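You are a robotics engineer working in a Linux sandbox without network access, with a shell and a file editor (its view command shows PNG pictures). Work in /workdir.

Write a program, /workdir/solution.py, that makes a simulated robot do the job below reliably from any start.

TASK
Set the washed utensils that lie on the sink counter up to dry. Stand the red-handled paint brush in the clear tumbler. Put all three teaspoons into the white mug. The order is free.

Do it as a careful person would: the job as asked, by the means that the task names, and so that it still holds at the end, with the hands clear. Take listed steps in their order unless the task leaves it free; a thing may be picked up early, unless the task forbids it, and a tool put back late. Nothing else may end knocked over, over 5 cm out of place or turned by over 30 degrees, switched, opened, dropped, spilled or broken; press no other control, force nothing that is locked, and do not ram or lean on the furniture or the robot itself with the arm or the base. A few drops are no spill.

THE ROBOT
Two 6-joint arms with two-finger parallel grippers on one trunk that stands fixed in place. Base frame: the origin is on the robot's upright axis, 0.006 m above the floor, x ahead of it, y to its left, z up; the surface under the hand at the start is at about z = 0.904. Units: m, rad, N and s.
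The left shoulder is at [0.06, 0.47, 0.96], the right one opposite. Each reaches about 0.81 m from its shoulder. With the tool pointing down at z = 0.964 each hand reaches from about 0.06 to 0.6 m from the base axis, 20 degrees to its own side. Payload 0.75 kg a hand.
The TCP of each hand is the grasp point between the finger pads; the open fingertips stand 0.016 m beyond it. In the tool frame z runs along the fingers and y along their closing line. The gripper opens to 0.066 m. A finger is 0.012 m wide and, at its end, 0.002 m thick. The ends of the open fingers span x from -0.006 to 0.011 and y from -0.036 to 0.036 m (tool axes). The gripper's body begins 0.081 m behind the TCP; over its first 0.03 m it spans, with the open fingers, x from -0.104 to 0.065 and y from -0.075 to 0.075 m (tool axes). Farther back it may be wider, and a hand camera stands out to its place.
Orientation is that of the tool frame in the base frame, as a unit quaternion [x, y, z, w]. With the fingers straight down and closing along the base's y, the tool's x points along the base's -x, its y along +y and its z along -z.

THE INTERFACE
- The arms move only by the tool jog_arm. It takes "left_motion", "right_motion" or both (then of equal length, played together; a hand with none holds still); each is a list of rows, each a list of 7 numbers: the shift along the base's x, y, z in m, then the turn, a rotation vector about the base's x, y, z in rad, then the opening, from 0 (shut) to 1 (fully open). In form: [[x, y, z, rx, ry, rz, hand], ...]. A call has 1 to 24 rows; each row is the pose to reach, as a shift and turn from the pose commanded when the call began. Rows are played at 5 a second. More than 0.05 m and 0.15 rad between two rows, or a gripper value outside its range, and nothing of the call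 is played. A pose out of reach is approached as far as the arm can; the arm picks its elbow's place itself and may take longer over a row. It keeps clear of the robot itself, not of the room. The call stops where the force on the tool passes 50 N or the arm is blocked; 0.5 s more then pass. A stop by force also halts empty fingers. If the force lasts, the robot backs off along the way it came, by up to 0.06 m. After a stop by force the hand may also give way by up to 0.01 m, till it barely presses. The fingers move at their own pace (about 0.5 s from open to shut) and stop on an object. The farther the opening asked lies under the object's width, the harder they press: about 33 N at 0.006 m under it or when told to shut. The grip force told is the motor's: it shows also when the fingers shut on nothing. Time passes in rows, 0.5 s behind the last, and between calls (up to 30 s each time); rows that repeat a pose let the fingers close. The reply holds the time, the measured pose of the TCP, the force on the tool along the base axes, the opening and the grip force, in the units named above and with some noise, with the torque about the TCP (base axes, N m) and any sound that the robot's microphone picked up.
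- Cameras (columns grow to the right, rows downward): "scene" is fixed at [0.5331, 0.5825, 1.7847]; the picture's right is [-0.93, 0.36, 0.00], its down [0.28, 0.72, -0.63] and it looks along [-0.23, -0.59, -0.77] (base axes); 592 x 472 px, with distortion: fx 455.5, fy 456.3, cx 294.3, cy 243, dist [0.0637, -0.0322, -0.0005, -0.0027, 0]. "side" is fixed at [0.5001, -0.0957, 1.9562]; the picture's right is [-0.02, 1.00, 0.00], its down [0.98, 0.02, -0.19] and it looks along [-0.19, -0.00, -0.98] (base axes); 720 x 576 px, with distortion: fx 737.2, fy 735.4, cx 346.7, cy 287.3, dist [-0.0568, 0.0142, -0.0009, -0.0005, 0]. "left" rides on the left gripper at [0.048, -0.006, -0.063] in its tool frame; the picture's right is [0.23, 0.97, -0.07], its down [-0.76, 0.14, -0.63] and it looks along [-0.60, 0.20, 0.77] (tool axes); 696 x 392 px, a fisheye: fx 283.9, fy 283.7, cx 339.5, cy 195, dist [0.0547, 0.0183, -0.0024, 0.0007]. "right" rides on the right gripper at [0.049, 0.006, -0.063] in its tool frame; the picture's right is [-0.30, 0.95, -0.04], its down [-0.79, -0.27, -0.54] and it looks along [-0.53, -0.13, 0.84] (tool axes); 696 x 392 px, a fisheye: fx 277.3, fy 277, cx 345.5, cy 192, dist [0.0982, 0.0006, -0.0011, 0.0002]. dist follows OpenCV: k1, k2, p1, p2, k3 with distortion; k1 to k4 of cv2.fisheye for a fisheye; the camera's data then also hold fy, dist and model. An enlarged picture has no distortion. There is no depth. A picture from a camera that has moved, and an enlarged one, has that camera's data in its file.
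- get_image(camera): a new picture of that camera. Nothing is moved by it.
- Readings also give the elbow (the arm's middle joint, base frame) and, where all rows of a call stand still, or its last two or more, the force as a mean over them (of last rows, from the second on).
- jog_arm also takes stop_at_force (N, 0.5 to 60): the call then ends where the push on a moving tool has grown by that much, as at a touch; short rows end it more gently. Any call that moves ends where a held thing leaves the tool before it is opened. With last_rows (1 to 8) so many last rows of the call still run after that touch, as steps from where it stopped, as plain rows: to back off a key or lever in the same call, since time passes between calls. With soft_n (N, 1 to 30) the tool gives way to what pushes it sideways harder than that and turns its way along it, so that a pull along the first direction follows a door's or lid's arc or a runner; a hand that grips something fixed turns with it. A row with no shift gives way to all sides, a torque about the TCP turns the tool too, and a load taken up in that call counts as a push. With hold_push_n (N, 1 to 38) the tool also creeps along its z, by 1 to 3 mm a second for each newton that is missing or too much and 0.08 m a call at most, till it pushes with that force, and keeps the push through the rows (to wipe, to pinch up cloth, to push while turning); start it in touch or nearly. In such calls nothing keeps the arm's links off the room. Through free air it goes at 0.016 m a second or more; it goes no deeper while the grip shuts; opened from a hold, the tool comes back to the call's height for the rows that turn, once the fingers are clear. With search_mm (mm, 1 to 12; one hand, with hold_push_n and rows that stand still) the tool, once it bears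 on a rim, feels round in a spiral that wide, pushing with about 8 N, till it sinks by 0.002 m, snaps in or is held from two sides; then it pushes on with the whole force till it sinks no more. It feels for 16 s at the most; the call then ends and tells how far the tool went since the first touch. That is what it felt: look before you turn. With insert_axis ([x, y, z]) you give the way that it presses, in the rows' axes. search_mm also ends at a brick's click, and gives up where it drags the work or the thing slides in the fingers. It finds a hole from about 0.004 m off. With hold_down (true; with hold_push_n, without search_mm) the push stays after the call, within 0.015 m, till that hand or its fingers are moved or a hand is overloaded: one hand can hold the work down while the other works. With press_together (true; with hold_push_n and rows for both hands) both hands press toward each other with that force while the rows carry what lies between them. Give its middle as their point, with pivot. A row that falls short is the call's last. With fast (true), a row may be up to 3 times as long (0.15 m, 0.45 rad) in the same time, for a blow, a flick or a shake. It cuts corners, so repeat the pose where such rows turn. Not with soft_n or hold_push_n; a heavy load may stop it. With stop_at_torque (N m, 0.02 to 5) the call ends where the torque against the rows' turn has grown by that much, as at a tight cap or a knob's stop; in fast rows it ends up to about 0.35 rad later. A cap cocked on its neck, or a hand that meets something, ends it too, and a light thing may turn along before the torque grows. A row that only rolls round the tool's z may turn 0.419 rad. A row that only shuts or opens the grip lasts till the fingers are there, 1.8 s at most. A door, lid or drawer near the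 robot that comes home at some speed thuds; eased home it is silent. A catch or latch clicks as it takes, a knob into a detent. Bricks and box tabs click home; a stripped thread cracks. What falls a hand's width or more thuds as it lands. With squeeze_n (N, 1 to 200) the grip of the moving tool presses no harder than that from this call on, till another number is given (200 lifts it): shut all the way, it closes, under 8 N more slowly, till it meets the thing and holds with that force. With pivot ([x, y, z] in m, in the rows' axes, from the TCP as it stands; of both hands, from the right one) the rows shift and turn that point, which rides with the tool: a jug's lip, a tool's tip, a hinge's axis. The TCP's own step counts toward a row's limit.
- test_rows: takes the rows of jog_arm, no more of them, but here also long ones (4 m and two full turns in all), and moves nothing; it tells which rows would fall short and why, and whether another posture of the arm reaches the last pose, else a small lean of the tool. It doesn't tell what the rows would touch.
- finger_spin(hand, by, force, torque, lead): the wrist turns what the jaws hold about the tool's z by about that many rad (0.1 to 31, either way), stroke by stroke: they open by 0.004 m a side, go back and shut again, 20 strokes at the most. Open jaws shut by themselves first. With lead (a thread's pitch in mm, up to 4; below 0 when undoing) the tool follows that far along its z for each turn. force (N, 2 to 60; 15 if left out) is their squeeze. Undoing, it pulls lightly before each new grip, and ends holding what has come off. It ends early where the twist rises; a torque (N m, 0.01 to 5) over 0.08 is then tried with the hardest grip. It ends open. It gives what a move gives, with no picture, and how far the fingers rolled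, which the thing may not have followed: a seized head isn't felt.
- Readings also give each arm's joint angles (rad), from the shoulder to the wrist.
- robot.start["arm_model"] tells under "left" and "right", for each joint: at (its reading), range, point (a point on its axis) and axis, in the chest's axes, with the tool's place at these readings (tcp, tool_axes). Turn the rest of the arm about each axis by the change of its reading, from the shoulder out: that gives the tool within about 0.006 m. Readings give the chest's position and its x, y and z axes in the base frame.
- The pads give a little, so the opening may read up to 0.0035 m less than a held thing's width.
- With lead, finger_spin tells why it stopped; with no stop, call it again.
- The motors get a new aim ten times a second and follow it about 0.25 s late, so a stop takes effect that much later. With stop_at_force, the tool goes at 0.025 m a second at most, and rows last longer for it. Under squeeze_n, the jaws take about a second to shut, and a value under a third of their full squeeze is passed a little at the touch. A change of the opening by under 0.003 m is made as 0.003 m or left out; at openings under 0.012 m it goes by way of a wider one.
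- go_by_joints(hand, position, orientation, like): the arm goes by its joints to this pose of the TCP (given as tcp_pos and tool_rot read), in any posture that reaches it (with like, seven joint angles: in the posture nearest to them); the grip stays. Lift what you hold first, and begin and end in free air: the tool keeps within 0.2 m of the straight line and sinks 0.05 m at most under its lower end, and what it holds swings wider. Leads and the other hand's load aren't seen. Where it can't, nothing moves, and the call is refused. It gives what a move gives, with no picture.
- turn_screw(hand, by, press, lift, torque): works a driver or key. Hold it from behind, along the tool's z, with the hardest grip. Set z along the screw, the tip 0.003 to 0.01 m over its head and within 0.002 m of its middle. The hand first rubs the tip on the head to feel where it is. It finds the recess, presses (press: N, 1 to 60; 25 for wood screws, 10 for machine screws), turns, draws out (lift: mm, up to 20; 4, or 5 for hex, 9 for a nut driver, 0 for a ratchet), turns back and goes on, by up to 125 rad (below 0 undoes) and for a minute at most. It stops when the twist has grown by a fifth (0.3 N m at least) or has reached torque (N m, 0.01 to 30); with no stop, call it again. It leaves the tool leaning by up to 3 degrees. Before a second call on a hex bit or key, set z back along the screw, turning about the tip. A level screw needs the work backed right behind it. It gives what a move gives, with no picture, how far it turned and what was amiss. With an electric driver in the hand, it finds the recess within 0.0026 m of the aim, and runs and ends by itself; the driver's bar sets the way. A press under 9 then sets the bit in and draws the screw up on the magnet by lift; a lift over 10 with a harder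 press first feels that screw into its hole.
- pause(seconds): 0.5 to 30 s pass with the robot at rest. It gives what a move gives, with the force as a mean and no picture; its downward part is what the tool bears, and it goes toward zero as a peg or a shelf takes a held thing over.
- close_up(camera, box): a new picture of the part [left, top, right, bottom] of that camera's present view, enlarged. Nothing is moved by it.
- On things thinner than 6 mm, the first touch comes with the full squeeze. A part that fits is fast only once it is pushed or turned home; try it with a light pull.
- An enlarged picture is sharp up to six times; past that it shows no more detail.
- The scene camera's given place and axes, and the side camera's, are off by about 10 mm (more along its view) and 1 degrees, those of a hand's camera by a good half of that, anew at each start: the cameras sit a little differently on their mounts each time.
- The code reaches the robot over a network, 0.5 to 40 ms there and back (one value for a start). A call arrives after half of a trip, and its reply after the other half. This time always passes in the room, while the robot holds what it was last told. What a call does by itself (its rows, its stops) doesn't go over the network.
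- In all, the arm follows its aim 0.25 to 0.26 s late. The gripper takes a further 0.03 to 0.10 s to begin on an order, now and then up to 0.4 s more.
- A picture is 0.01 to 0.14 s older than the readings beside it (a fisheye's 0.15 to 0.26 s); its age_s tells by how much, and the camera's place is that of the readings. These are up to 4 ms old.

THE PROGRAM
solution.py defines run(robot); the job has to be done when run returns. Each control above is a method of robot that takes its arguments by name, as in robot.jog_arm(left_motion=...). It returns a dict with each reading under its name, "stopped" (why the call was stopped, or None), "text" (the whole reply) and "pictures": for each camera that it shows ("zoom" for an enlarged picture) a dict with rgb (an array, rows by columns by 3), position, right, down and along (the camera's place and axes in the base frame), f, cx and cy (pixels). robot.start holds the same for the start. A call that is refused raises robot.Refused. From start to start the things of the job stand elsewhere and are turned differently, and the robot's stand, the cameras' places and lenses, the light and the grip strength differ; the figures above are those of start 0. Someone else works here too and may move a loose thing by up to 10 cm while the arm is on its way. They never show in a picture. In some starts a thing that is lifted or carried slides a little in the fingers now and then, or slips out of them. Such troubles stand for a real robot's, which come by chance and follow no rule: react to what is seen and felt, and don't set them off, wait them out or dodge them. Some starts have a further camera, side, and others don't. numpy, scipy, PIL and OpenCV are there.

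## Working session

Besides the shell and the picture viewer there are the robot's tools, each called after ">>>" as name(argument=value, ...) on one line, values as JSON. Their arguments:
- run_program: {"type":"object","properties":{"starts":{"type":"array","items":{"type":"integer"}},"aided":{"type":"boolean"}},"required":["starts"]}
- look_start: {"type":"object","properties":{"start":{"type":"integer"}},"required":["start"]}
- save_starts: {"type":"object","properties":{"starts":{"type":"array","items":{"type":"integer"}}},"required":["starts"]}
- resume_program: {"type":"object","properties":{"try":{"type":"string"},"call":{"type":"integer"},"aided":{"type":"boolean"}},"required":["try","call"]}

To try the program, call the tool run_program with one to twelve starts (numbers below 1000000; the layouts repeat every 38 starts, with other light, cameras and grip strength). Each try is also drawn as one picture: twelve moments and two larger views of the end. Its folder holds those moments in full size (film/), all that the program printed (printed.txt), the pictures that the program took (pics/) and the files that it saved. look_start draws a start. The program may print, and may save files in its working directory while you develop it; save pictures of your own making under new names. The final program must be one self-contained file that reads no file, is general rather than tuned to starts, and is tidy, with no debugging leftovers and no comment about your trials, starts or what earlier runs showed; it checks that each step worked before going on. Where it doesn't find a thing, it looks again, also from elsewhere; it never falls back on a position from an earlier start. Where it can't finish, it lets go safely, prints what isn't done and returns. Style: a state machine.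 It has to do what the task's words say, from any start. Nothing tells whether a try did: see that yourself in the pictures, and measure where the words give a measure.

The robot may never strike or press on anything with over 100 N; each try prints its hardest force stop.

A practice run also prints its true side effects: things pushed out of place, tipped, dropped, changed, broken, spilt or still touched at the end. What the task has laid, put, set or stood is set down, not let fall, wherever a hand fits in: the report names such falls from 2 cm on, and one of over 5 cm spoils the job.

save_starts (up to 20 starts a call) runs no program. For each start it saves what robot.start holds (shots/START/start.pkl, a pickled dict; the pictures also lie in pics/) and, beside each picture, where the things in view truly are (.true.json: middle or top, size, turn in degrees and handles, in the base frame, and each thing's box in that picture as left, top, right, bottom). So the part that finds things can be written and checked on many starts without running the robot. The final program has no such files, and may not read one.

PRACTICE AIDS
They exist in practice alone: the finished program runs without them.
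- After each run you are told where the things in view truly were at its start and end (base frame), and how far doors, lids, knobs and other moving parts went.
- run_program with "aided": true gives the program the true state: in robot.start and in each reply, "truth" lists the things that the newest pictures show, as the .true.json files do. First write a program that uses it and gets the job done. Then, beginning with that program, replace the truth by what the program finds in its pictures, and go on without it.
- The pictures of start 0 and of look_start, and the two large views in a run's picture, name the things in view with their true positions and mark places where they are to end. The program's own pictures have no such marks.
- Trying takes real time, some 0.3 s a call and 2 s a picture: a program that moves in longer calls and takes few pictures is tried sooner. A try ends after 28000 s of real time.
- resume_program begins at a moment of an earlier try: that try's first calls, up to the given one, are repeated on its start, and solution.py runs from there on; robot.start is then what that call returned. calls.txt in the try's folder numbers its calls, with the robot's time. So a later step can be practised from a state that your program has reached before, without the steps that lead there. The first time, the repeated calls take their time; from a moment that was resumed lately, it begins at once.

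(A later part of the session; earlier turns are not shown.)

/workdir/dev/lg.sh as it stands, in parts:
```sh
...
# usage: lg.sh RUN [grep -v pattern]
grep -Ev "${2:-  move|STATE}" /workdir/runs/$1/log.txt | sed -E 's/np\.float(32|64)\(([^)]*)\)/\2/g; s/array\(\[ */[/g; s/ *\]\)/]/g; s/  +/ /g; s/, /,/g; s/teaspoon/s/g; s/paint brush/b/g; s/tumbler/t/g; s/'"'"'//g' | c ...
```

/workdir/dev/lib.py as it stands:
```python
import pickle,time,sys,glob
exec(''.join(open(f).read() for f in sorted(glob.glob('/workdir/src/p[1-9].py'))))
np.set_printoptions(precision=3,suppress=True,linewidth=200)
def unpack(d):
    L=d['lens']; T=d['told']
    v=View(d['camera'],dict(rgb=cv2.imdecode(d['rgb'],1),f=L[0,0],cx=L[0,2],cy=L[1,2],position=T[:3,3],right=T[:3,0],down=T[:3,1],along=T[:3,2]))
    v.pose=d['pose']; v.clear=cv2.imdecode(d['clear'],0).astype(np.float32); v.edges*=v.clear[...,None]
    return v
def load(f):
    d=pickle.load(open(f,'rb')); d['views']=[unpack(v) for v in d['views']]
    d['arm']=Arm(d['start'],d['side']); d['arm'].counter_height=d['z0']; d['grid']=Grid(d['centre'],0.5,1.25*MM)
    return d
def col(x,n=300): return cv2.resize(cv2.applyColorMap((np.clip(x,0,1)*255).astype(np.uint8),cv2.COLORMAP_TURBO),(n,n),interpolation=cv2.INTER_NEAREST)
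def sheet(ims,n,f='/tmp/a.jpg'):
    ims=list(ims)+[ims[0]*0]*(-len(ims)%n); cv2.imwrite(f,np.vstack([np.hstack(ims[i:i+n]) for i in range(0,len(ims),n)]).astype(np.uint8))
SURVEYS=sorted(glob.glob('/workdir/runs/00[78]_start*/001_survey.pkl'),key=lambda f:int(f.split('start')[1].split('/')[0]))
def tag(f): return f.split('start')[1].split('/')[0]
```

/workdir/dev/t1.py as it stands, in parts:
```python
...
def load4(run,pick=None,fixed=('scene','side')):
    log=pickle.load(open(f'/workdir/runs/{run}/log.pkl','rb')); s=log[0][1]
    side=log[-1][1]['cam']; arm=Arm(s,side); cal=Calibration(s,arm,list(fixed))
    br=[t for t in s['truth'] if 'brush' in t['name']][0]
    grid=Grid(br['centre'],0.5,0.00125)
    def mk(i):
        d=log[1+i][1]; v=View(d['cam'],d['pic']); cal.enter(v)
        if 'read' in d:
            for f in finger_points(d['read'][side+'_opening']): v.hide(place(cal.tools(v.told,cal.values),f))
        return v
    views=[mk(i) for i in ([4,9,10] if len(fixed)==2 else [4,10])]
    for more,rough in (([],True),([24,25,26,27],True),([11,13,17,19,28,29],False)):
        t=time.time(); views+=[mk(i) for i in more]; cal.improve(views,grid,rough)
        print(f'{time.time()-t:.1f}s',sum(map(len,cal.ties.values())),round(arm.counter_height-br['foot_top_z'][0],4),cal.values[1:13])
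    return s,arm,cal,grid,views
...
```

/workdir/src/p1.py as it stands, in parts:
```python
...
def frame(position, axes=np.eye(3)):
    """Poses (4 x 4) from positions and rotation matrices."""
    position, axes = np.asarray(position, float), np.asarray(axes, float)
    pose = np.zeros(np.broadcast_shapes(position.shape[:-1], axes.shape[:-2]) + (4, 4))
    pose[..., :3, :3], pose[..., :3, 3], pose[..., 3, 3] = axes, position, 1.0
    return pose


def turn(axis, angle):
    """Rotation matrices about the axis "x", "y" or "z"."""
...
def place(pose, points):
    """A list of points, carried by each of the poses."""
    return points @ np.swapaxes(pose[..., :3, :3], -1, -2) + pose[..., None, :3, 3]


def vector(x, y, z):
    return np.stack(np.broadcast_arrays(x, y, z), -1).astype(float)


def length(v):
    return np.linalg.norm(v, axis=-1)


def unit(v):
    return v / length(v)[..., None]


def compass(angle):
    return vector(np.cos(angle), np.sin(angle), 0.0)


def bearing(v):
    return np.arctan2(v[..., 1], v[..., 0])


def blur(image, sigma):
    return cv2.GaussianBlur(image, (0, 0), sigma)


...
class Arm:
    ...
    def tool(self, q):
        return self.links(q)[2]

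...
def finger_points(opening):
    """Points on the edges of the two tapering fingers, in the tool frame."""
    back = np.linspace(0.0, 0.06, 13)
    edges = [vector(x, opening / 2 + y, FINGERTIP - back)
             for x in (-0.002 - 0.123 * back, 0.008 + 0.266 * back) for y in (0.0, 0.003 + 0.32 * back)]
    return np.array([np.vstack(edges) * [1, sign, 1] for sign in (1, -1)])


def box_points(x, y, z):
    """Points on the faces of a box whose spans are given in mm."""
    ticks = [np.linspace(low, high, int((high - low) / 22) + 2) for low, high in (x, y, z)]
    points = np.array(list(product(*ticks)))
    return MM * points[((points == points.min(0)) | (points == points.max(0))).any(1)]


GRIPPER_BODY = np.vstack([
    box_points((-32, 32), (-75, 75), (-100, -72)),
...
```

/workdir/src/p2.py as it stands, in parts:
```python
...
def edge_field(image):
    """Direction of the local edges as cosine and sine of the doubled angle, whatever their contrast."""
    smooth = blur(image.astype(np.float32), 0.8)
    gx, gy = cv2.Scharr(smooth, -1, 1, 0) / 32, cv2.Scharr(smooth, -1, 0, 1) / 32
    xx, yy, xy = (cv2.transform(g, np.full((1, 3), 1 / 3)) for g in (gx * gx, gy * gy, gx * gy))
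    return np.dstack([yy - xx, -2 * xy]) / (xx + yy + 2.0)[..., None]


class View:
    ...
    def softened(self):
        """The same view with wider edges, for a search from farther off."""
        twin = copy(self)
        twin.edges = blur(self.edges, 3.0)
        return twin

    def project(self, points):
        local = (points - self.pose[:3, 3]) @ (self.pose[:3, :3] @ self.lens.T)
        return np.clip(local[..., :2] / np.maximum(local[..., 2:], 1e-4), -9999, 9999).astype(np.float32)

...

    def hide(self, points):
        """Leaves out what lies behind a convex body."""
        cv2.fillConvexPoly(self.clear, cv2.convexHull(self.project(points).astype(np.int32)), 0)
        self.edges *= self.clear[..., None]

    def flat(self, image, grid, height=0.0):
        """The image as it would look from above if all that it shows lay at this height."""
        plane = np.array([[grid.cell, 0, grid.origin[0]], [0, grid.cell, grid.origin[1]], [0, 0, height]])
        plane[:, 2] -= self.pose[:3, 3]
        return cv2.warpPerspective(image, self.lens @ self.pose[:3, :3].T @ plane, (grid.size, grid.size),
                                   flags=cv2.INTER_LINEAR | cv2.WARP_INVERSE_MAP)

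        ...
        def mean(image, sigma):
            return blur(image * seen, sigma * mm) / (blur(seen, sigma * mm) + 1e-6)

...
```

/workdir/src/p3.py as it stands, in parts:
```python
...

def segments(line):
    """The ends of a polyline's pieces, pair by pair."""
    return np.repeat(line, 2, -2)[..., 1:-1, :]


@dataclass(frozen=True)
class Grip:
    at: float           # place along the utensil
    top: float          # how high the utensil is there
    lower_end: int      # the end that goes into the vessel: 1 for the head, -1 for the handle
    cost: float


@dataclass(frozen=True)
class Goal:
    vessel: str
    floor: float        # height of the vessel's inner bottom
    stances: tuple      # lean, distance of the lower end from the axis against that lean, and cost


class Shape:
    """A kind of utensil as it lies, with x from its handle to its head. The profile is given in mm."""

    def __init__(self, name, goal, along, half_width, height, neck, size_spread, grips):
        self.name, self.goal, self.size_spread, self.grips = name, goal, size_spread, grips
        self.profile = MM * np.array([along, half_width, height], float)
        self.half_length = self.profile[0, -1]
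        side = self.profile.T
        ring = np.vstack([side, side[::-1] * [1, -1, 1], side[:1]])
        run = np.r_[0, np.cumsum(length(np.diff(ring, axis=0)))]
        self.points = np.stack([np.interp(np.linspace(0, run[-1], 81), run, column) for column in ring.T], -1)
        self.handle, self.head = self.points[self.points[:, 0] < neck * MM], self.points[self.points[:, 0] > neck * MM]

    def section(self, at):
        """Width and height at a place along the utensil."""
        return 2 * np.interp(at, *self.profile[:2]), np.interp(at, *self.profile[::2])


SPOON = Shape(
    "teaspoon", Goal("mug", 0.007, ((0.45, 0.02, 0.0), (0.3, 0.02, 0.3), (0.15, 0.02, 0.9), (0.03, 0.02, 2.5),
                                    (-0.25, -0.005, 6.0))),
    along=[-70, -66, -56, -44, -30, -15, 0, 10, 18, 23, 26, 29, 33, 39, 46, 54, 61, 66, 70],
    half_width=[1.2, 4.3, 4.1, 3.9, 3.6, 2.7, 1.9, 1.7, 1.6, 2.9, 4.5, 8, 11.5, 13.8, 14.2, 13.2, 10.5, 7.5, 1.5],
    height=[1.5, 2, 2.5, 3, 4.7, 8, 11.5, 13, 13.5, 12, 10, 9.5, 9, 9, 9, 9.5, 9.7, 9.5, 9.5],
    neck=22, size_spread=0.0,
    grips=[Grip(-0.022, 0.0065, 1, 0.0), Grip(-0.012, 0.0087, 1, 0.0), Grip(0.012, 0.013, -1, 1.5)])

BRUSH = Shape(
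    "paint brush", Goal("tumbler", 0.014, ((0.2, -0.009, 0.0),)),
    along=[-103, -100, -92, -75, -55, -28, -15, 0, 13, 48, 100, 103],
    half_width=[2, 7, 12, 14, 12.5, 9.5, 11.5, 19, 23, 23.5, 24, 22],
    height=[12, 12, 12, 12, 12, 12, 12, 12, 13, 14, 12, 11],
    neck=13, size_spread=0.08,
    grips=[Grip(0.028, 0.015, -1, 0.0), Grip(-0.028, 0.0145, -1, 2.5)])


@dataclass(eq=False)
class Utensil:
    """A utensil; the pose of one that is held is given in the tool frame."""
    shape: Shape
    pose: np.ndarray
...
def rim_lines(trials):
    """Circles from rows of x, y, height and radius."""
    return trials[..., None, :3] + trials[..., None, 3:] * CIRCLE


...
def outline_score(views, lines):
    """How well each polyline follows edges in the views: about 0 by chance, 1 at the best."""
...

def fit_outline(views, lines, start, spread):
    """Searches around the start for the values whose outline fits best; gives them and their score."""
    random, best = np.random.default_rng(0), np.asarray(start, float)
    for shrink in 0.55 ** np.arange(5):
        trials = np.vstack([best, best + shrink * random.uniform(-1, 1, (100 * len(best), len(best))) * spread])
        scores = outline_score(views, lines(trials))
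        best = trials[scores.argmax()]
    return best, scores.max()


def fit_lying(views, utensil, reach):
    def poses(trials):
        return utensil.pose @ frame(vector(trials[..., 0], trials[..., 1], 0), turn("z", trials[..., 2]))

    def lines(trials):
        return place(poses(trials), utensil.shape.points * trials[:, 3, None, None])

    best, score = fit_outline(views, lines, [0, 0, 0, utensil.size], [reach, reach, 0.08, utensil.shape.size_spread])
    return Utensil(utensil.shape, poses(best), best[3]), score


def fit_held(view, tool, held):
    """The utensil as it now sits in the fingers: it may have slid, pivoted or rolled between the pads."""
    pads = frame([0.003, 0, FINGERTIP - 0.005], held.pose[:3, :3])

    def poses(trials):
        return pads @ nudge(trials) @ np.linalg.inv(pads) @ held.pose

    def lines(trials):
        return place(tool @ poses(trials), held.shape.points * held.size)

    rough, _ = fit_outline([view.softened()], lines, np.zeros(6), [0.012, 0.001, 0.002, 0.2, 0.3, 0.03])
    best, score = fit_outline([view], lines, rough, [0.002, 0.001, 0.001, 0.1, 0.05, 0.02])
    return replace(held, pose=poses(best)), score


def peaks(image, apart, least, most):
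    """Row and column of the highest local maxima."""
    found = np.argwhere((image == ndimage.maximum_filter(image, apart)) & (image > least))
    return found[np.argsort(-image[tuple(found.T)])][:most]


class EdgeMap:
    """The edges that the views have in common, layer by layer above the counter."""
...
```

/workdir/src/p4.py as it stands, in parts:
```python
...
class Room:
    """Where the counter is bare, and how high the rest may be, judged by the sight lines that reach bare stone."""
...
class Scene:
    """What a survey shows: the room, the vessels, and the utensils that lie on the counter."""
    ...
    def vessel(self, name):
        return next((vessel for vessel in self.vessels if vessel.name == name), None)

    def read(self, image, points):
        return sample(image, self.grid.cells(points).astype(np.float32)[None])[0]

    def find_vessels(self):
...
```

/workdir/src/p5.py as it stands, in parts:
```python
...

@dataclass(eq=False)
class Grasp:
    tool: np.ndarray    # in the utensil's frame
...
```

View /tmp/a.jpg

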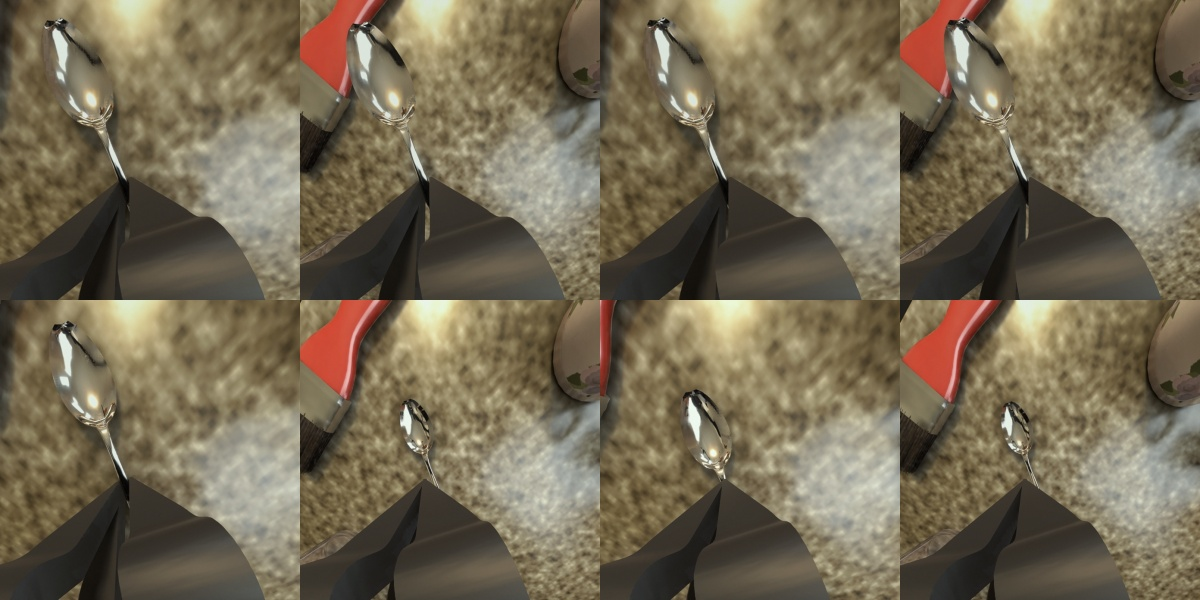

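```bash
cd /workdir && python3 - <<'E'
def sub(f,a,b,n=1):
    s=open(f).read(); assert s.count(a)>=1,(f,a); open(f,'w').write(s.replace(a,b) if n==0 else s.replace(a,b,n))
def between(f,a,b,new):
    s=open(f).read(); i=s.index(a); j=s.index(b,i) if b else len(s); open(f,'w').write(s[:i]+new+s[j:])
open('dev/ed.py','w').write('''
def sub(f,a,b):
    f='/workdir/src/'+f+'.py'; s=open(f).read(); assert s.count(a)==1,(f,a,s.count(a)); open(f,'w').write(s.replace(a,b))
def between(f,a,b,new):
    f='/workdir/src/'+f+'.py'; s=open(f).read(); i=s.index(a); j=s.index(b,i) if b else len(s); open(f,'w').write(s[:i]+new+s[j:])
''')
E
cd dev && python3 - <<'E'
from ed import *
between('p1','GRIPPER_BODY = ',None,'''GRIPPER_BODY = [
    box_points((-32, 32), (-75, 75), (-100, -72)),
    box_points((-115, -60), (-23, 23), (-145, -94)),
    box_points((40, 70), (-20, 20), (-88, -56)),
    box_points((-35, 35), (-35, 35), (-240, -115)),
]


def hand_parts(opening):
    """The hand as convex bodies, the two fingers first."""
    half = opening / 2 / MM
    root = box_points((-15, 30), (half - 10, half + 40), (-81, -44))
    return [*finger_points(opening), root, root * [1, -1, 1], *GRIPPER_BODY]


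@lru_cache(maxsize=64)
def hand_points(opening):
    return np.vstack(hand_parts(opening))
''')
between('p3','def segments','class Shape','''@dataclass(frozen=True)
class Grip:
    at: float           # place along the utensil
    top: float          # how high the utensil is there
    cost: float         # how ill it suits putting the utensil into its vessel


@dataclass(frozen=True)
class Goal:
    utensil: str
    count: int
    vessel: str
    floor: float        # height of the vessel's inner bottom
    lower_end: int      # the end that goes in: 1 for the head, -1 for the handle
    stances: tuple      # lean, distance of the lower end from the axis against that lean, and cost


SPOONS_IN_MUG = Goal("teaspoon", 3, "mug", 0.007, 1, (
    (0.45, 0.02, 0.0), (0.3, 0.02, 0.3), (0.15, 0.02, 0.9), (0.03, 0.02, 2.5), (-0.25, -0.005, 6.0)))
BRUSH_IN_TUMBLER = Goal("paint brush", 1, "tumbler", 0.014, -1, (
    (0.48, 0.017, 0.0), (0.35, 0.014, 0.6), (0.2, 0.008, 1.8)))
GOALS = (SPOONS_IN_MUG, BRUSH_IN_TUMBLER)


''')
between('p3','class Shape','@dataclass(eq=False)\nclass Vessel','''class Shape:
    """A kind of utensil as it lies, with x from its handle to its head. The profile is given in mm."""

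    def __init__(self, goal, along, half_width, height, neck, size_spread, grips):
        self.goal, self.size_spread, self.grips = goal, size_spread, grips
        self.profile = MM * np.array([along, half_width, height], float)
        side = self.profile.T
        ring = np.vstack([side, side[::-1] * [1, -1, 1], side[:1]])
        run = np.r_[0, np.cumsum(length(np.diff(ring, axis=0)))]
        self.points = np.stack([np.interp(np.linspace(0, run[-1], 81), run, column) for column in ring.T], -1)
        self.handle, self.head = self.points[self.points[:, 0] < neck * MM], self.points[self.points[:, 0] > neck * MM]
        self.tip = vector(goal.lower_end * side[-1, 0], 0, min(self.section(goal.lower_end)[1], 0.008))

    def section(self, at):
        """Width and height at a place along the utensil."""
        return 2 * np.interp(at, *self.profile[:2]), np.interp(at, *self.profile[::2])


SPOON = Shape(
    SPOONS_IN_MUG,
    along=[-70, -66, -56, -44, -30, -15, 0, 10, 18, 23, 26, 29, 33, 39, 46, 54, 61, 66, 70],
    half_width=[1.2, 4.3, 4.1, 3.9, 3.6, 2.7, 1.9, 1.7, 1.6, 2.9, 4.5, 8, 11.5, 13.8, 14.2, 13.2, 10.5, 7.5, 1.5],
    height=[1.5, 2, 2.5, 3, 4.7, 8, 11.5, 13, 13.5, 12, 10, 9.5, 9, 9, 9, 9.5, 9.7, 9.5, 9.5],
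    neck=22, size_spread=0.0,
    grips=[Grip(-0.03, 0.005, 0.5), Grip(-0.022, 0.0065, 0.0), Grip(-0.012, 0.0087, 0.0), Grip(0.008, 0.0125, 9.0)])

BRUSH = Shape(
    BRUSH_IN_TUMBLER,
    along=[-103, -100, -92, -75, -55, -28, -15, 0, 13, 48, 100, 103],
    half_width=[2, 7, 12, 14, 12.5, 9.5, 11.5, 19, 23, 23.5, 24, 22],
    height=[12, 12, 12, 12, 12, 12, 12, 12, 13, 14, 12, 11],
    neck=13, size_spread=0.08,
    grips=[Grip(0.028, 0.015, 0.0), Grip(-0.028, 0.0145, 2.5)])


@dataclass(eq=False)
class Utensil:
    """A utensil; the pose of one that is held is given in the tool frame."""
    shape: Shape
    pose: np.ndarray
    size: float = 1.0

    @property
    def goal(self):
        return self.shape.goal

    @property
    def points(self):
        return self.outlines(self.pose)

    @property
    def tip(self):
        """The end that goes into the vessel."""
        return place(self.pose, self.shape.tip[None] * self.size)[0]

    def outlines(self, poses):
        return place(poses, self.shape.points * self.size)


''')
between('p3','def fit_outline','def fit_lying','''def fit_outline(views, lines, start, spread, draws=100):
    """Searches around the start for the values whose outline fits best; gives them and their score."""
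    random, best = np.random.default_rng(0), np.asarray(start, float)
    for shrink in 0.55 ** np.arange(5):
        trials = np.vstack([best, best + shrink * random.uniform(-1, 1, (draws * len(best), len(best))) * spread])
        scores = outline_score(views, lines(trials))
        best = trials[scores.argmax()]
    return best, scores.max()


''')
between('p3','def fit_held','def peaks','''def aligned(view, line):
    """The view, shifted by the few millimetres that make the line fit it best."""
    shift, _ = fit_outline([view], lambda trials: line + trials[:, None] @ view.pose[:3, :2].T, [0, 0], 0.004)
    twin = copy(view)
    twin.pose = view.pose @ frame([*-shift, 0])
    return twin


def fit_held(views, tool, held, may_have_rolled):
    """The utensil as it now sits in the fingers, and its score. The hand camera's view comes first."""
    at = np.linalg.inv(held.pose)[0] @ [0.003, 0, 0.01, 1] + np.array([-0.006, 0.006])
    ends = place(held.pose, vector(at, 0, held.shape.section(at)[1]))
    pads = frame(ends.mean(0), turn("y", np.arctan2(ends[0, 2] - ends[1, 2], ends[1, 0] - ends[0, 0])))

    def poses(trials):
        axes = turn("y", trials[..., 4]) @ turn("z", trials[..., 5]) @ turn("x", trials[..., 3])
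        return pads @ frame(trials[..., :3], axes) @ np.linalg.inv(pads) @ held.pose

    def lines(trials):
        return held.outlines(tool @ poses(trials))

    def refined(guess, bonus):
        near, _ = fit_outline(soft, lines, guess, [0.003, 0.001, 0.002, 0.15, 0.06, 0.03], 40)
        sharp = views[:1] + [aligned(view, lines(near)) for view in views[1:]]
        best, score = fit_outline(sharp, lines, near, [0.002, 0.001, 0.001, 0.1, 0.04, 0.02], 60)
        return score + bonus, replace(held, pose=poses(best)), score

    soft = [view.softened() for view in views]
    fits = [refined(np.zeros(6), 0.04)]
    for roll in (0, 1.5, -1.5) if may_have_rolled else (0,):
        rough, _ = fit_outline(soft, lines, [0, 0, 0, roll, 0, 0], [0.018, 0.001, 0.002, 0.3, 0.5, 0.08], 200)
        fits.append(refined(rough, 0.0))
    return max(fits, key=lambda fit: fit[0])[1:]


''')
E
cat > t12.py <<'E'
from lib import *
SH={'teaspoon':SPOON,'paint brush':BRUSH}; ims=[]
for run,first,ns in (('009_start0',3,(5,7)),('009_start0',15,(17,19)),('009_start26',3,(5,7)),('009_start26',39,(41,43)),('009_start26',50,(52,54)),('009_start21',3,(5,7)),('009_start21',18,(20,22)),('009_start21',30,(32,34))):
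    h=load(glob.glob(f'/workdir/runs/{run}/{first:03d}_*.pkl')[0])['held']; held=Utensil(SH[h[0]],h[3],h[2])
    for n in ns:
        d=load(glob.glob(f'/workdir/runs/{run}/{n:03d}_*.pkl')[0]); T=d['arm'].tool(d['q']); V=d['views']
        for v in V[1:]:
            v.clear[:]=1; v.edges=blur(edge_field(v.rgb),1.0)
            for p in hand_parts(d['opening']): v.hide(place(T,p))
        o=f'{run[4:]} {n}'
        for k in (1,2,3):
            t=time.time(); u,s=fit_held(V[:k],T,held,d['opening']<0.003); o+=f' | {s:.2f} {((u.tip-held.tip)*1e3).round().astype(int)} r{np.degrees(np.arcsin(u.pose[1,2])):.0f}'
        print(o,f'{time.time()-t:.1f}s')
        if n==ns[0]:
          for v in V[:2]:
            im=v.rgb[...,::-1].copy()
            for p in v.project(place(T,u.points)): cv2.circle(im,(int(p[0]),int(p[1])),2,(0,255,0),-1)
            if v is not V[0]: im=cv2.getRectSubPix(im,(300,300),tuple(map(float,v.project(place(T,u.points)).mean(0))))
            ims.append(cv2.resize(im,(260,260),interpolation=cv2.INTER_AREA))
sheet(ims,6)
E
python3 t12.py
```

```text
start0 5 | 0.71 [-3  2 -2] r-15 | 0.58 [-3  2 -1] r-14 | 0.61 [-4  1 -1] r-15 0.1s
start0 7 | 0.72 [-6  1  2] r-6 | 0.60 [-3  2 -3] r-13 | 0.59 [-3  1 -3] r-14 0.1s
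start0 17 | 0.84 [0 0 0] r-3 | 0.73 [ 1  2 -1] r-11 | 0.62 [-1  1  1] r-7 0.1s
start0 19 | 0.86 [-4 -2  3] r3 | 0.73 [3 1 0] r-8 | 0.66 [1 2 1] r-8 0.1s
start26 5 | 0.74 [-7  2 15] r-8 | 0.70 [-6  3 10] r-12 | 0.62 [-6  3 10] r-12 0.1s
start26 7 | 0.70 [-6  3 10] r-12 | 0.69 [-6  3 12] r-9 | 0.68 [-6  3 11] r-12 0.1s
start26 41 | 0.90 [  3 -15 -32] r67 | 0.70 [  0 -15 -12] r73 | 0.68 [ -1 -14 -11] r81 0.3s
start26 43 | 0.88 [  2 -12 -39] r66 | 0.67 [  0 -14 -13] r81 | 0.59 [ -2 -14 -10] r81 0.3s
start26 52 | 0.78 [ 2 -3 -2] r16 | 0.72 [ 2 -4 -1] r20 | 0.58 [ 2 -4  1] r19 0.1s
start26 54 | 0.79 [ 2 -3 -3] r19 | 0.75 [ 2 -4  0] r16 | 0.65 [ 2 -4  0] r16 0.1s
start21 5 | 0.73 [ 0  0 -1] r0 | 0.68 [0 0 2] r4 | 0.67 [ 0 -1  3] r3 0.1s
start21 7 | 0.72 [-1 -1  1] r-1 | 0.64 [-1 -1  2] r-1 | 0.63 [-1 -1  2] r-2 0.1s
start21 20 | 0.69 [1 1 2] r3 | 0.62 [0 0 2] r-2 | 0.61 [ 0 -1  2] r-2 0.1s
start21 22 | 0.70 [0 0 1] r-1 | 0.63 [1 1 0] r-1 | 0.62 [1 1 0] r-1 0.1s
start21 32 | 0.71 [-3  2  3] r-10 | 0.65 [-4  1  5] r-9 | 0.58 [-3  0  5] r-8 0.1s
start21 34 | 0.75 [-2  0  8] r-3 | 0.67 [-3  2  3] r-11 | 0.55 [-3  0  9] r-5 0.1s
```

View /tmp/a.jpg

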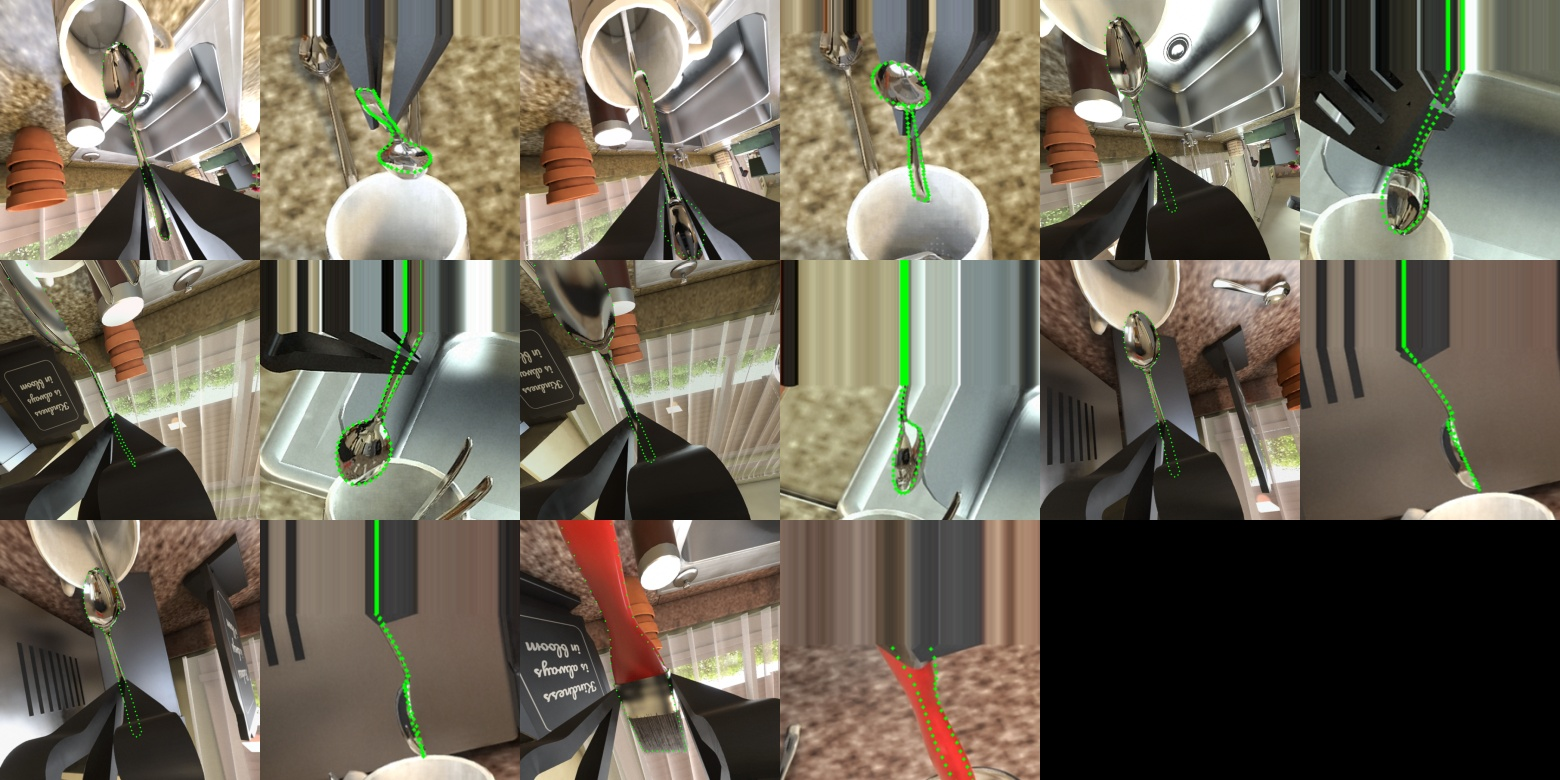

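```bash
cd /workdir/dev && python3 - <<'E'
from ed import *
between('p3','def peaks','def peaks','''def leaning(utensil, tips, way, lean, spin):
    """Poses of the utensil standing on these tips: leaning that way, and spun about its own length."""
    upright = turn("z", np.pi) @ turn("y", np.pi / 2) @ turn("z", np.pi * (utensil.goal.lower_end < 0))
    axes = turn("z", way) @ turn("y", lean) @ turn("z", spin) @ upright
    return frame(tips, axes) @ frame(-utensil.shape.tip * utensil.size)


def over_the_wall(view, vessel):
    """The view without what the vessel's near wall hides, unless that is of glass."""
    twin, rim = copy(view), rim_lines(vessel.rim)
    if vessel.name != "tumbler":
        twin.hide(np.vstack([rim, rim * [1, 1, 0]]), rim if view.pose[2, 3] > vessel.height else None)
    return twin


def find_standing(views, vessel, utensil):
    """The utensils like this one that stand on the vessel's bottom and lean on its rim."""
    def poses(trials):
        tips = vessel.centre + trials[..., :3]
        along = unit(vessel.rim[:3] + vector(trials[..., 3], trials[..., 4], 0) - tips)
        return leaning(utensil, tips, bearing(along), np.arccos(along[..., 2]), trials[..., 5])

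    def lines(trials):
        return utensil.outlines(poses(trials))

    views = [over_the_wall(view, vessel) for view in views]
    way, aside, out, rise, inset, spin = np.random.default_rng(0).uniform(
        [0, -1, 0.01, 0, 0, -1], [2 * np.pi, 1, 0.03, 0.01, 0.014, 1], (12000, 6)).T
    trials = np.c_[(utensil.goal.floor + rise)[:, None] * UP - out[:, None] * compass(way + aside**3),
                   (vessel.radius - inset)[:, None] * compass(way)[:, :2], np.pi * spin**3]
    scores = outline_score([view.softened() for view in views], lines(trials)[:, ::2])
    fits, found = [], []
    for _ in range(4 * utensil.goal.count):
        guess = trials[scores.argmax()]
        scores[length((trials[:, :5] - guess[:5]) * [0.3, 0.3, 0, 1, 1]) < 0.007] = -1
        fits.append(fit_outline(views, lines, guess, [0.005, 0.005, 0.004, 0.003, 0.003, 0.4], 60))
    for best, score in sorted(fits, key=lambda fit: -fit[1]):
        seen = replace(utensil, pose=poses(best))
        if all(apart(seen, other) > 0.004 for other in found): DEBUG.append(round(float(score), 2))
        if score > 0.33 and all(apart(seen, other) > 0.004 for other in found):
            found.append(seen)
    return found[:utensil.goal.count]


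def apart(one, other):
    """How far two utensils' outlines mostly lie from each other."""
    return np.median(cKDTree(other.points).query(one.points)[0])


''')
between('p2','    def hide','    def flat','''    def hide(self, body, window=None):
        """Leaves out what lies behind a convex body, save what shows through its window."""
        clear = np.ones_like(self.clear)
        for points, value in ((body, 0), (window, 1)):
            if points is not None:
                cv2.fillConvexPoly(clear, cv2.convexHull(self.project(points).astype(np.int32)), value)
        self.clear, self.edges = self.clear * clear, self.edges * clear[..., None]

''')
E
cat > t13.py <<'E'
from lib import *
import lib
lib.DEBUG=D=[]; ims=[]
for run,ns in (('009_start21',(1,13,28,40)),('009_start0',(13,43,65)),('009_start26',(13,31,58))):
    for n in ns:
        d=load(glob.glob(f'/workdir/runs/{run}/{n:03d}_*.pkl')[0]); V=d['views']
        S=Scene.__new__(Scene); S.views=V; S.room=Room(V,d['grid'],d['arm'].shoulder); S.grid=S.room.fine; S.edges=EdgeMap(V,S.grid); S.vessels=S.find_vessels()
        o=f'{run[4:]} {n}'
        for sh in (SPOON,BRUSH):
            ve=S.vessel(sh.goal.vessel); D.clear(); t=time.time(); F=find_standing(V,ve,Utensil(sh,np.eye(4),1.0 if sh is SPOON else 1.02)); o+=f' | {len(F)} {D[:6]} {time.time()-t:.1f}s'
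            if F:
              for v in (V[0],V[1]):
                im=v.rgb[...,::-1]; c=v.project(ve.rim[None,:3])[0]; R=50 if sh is SPOON else 110
                im=cv2.resize(cv2.getRectSubPix(im,(2*R,2*R),tuple(map(float,c))),(260,260),interpolation=cv2.INTER_CUBIC)
                for u,cc in zip(F,((0,255,0),(255,0,0),(0,0,255))):
                    for p in (v.project(u.points)-c)*130/R+130: cv2.circle(im,(int(p[0]),int(p[1])),1,cc,-1)
                cv2.putText(im,o[:11],(3,12),0,0.45,(0,255,255)); ims.append(im)
        print(o)
sheet(ims,6)
E
python3 t13.py
```

```text
start21 1 | 0 [0.24, 0.23, 0.23, 0.23, 0.22, 0.22] 1.2s | 0 [0.14, 0.13, 0.13, 0.13] 0.6s
start21 13 | 3 [0.58, 0.56, 0.45, 0.43, 0.41, 0.4] 0.9s | 0 [0.2, 0.17, 0.17, 0.16] 0.5s
start21 28 | 3 [0.61, 0.58, 0.55, 0.55, 0.54, 0.52] 0.9s | 0 [0.17, 0.15, 0.14, 0.14] 0.5s
start21 40 | 3 [0.48, 0.47, 0.46, 0.45, 0.42, 0.39] 0.9s | 1 [0.71, 0.54] 0.5s
start0 13 | 3 [0.67, 0.57, 0.56, 0.44, 0.29] 0.9s | 0 [0.2, 0.19, 0.17, 0.15] 0.5s
start0 43 | 3 [0.37, 0.37, 0.36, 0.35, 0.28, 0.28] 0.9s | 0 [0.2, 0.19, 0.16, 0.14] 0.4s
start0 65 | 3 [0.54, 0.47, 0.43, 0.42, 0.42, 0.4] 0.9s | 1 [0.6, 0.43, 0.41] 0.5s
start26 13 | 3 [0.6, 0.57, 0.47, 0.47, 0.47, 0.44] 0.8s | 0 [0.14, 0.13, 0.12, 0.12] 0.5s
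start26 31 | 3 [0.64, 0.58, 0.57, 0.54, 0.53, 0.53] 0.8s | 0 [0.16, 0.16, 0.14, 0.13] 0.4s
start26 58 | 3 [0.52, 0.52, 0.51, 0.51, 0.49, 0.48] 0.9s | 0 [0.15, 0.12, 0.11, 0.09] 0.4s
```

View /tmp/a.jpg

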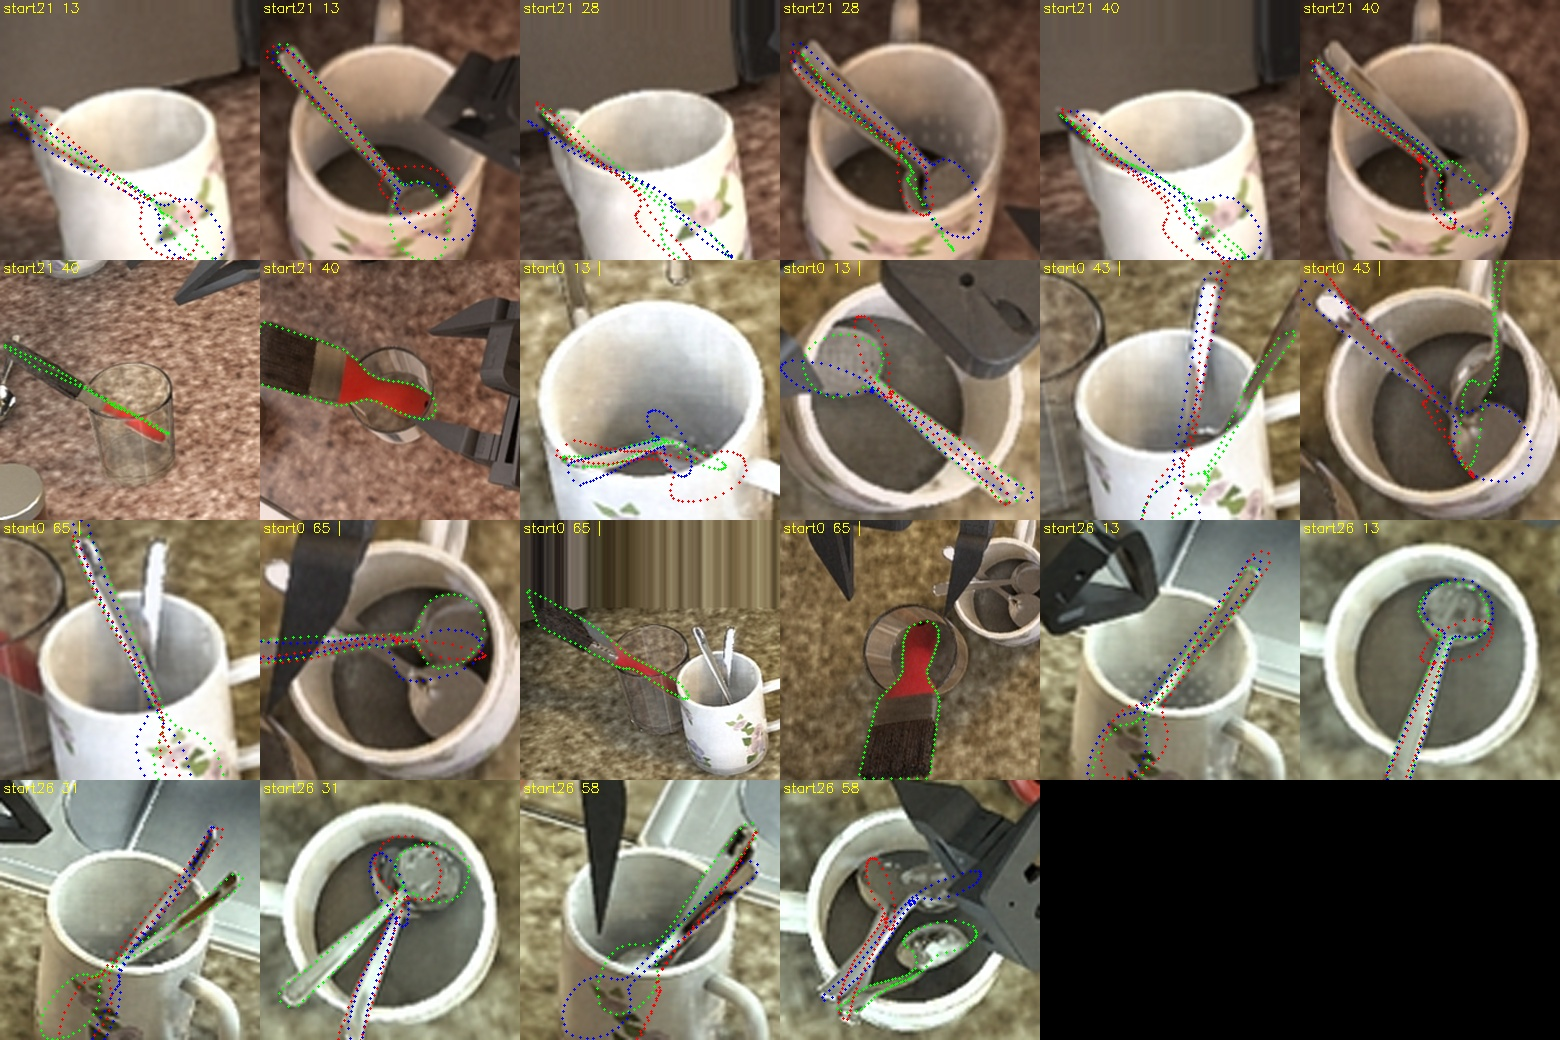

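```bash
cd /workdir/dev && python3 - <<'E'
from ed import *
between('p3','    scores = outline_score([view.softened() for view in views], lines(trials)[:, ::2])','def peaks','''    rough_lines, found = lines(trials)[:, ::2], []
    for _ in range(utensil.goal.count):
        likeliest = np.argsort(outline_score([view.softened() for view in views], rough_lines))[-8:]
        best, score = max((fit_outline(views, lines, guess, [0.005, 0.005, 0.004, 0.003, 0.003, 0.4], 60)
                           for guess in trials[likeliest]), key=lambda fit: fit[1])
        DEBUG.append(round(float(score), 2))
        if score < 0.32:
            break
        found.append(replace(utensil, pose=poses(best)))
        for view in views:
            unexplained = cv2.polylines(np.ones_like(view.clear), [np.round(view.project(lines(best))).astype(np.int32)],
                                        True, 0, 5)
            view.edges = view.edges * unexplained[..., None]
    return found


''')
E
python3 t13.py
```

```text
start21 1 | 0 [0.24] 0.9s | 0 [0.15] 0.9s
start21 13 | 1 [0.58, 0.18] 1.3s | 0 [0.2] 0.6s
start21 28 | 2 [0.62, 0.4, 0.25] 1.9s | 0 [0.18] 0.6s
start21 40 | 1 [0.49, 0.26] 1.2s | 1 [0.72] 0.6s
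start0 13 | 1 [0.68, 0.21] 1.2s | 0 [0.2] 0.7s
start0 43 | 2 [0.46, 0.35, 0.23] 1.9s | 0 [0.2] 0.6s
start0 65 | 1 [0.48, 0.28] 1.3s | 1 [0.6] 0.7s
start26 13 | 1 [0.6, 0.27] 1.3s | 0 [0.14] 0.7s
start26 31 | 2 [0.64, 0.57, 0.25] 1.7s | 0 [0.16] 0.6s
start26 58 | 2 [0.52, 0.43, 0.23] 1.9s | 0 [0.15] 0.6s
```

```bash
cd /workdir && python3 - <<'E'
import re
for r in ('009_start26','009_start0','009_start21'):
    T={int(l.split()[0]):float(l.split()[1]) for l in open(f'runs/{r}/calls.txt')}
    L=open(f'runs/{r}/log.txt').read().split('\n'); o=[]
    for i,l in enumerate(L):
        if ' shut ' in l:
            n=int(L[i+1].split()[2]); o.append(f"{T[n-1]-T[n-2]:.1f}s {l.split()[2]}>{L[i+2].split()[6]}")
    print(r,o)
E
grep CALL runs/009_start26/log.txt | head -1 | cut -c1-100; sed -n 1,3p tab.txt | cut -c1-250
```

```text
009_start26 ['1.6s 0.0059>0.0059', '1.5s 0.0033>0.0000', '1.7s 0.0036>0.0036', '1.7s 0.0059>0.0059', '1.6s 0.004>0.0013', '6.5s 0.0063>0.0017', '1.7s 0.0059>0.0020', '1.8s 0.0063>0.0063']
009_start0 ['6.3s 0.0071>0.0069', '1.7s 0.0043>0.0043', '1.6s 0.0466>0.0466', '1.6s 0.0204>0.0204', '1.5s 0.0475>0.0473', '1.5s 0.0468>0.0468']
009_start21 ['1.3s 0.0065>0.0065', '1.7s 0.0046>0.0046', '1.7s 0.0065>0.0065', '1.5s 0.0469>0.0469']
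 1025 CALL 305 jog_arm clock: 503.8 | left_tcp_pos: [0.3, 0.4697, 1.1575] | left_tool_rot: [-0.001, 
== 0 ['scene', 'right', 'left', 'side'] R [0.2729, -0.2255, 1.1856] L [0.3002, 0.4697, 1.157] scene [0.5331 0.5825 1.7847] (472, 592, 3) side [ 0.5001 -0.0957  1.9562]
    nt brush [0.518, -0.153, 0.912] [0.206, 0.048, 0.016] 51.0 0 0.904
    teaspoon [0.31, -0.02, 0.911] [0.14, 0.029, 0.014] 93.0 0 0.904
```

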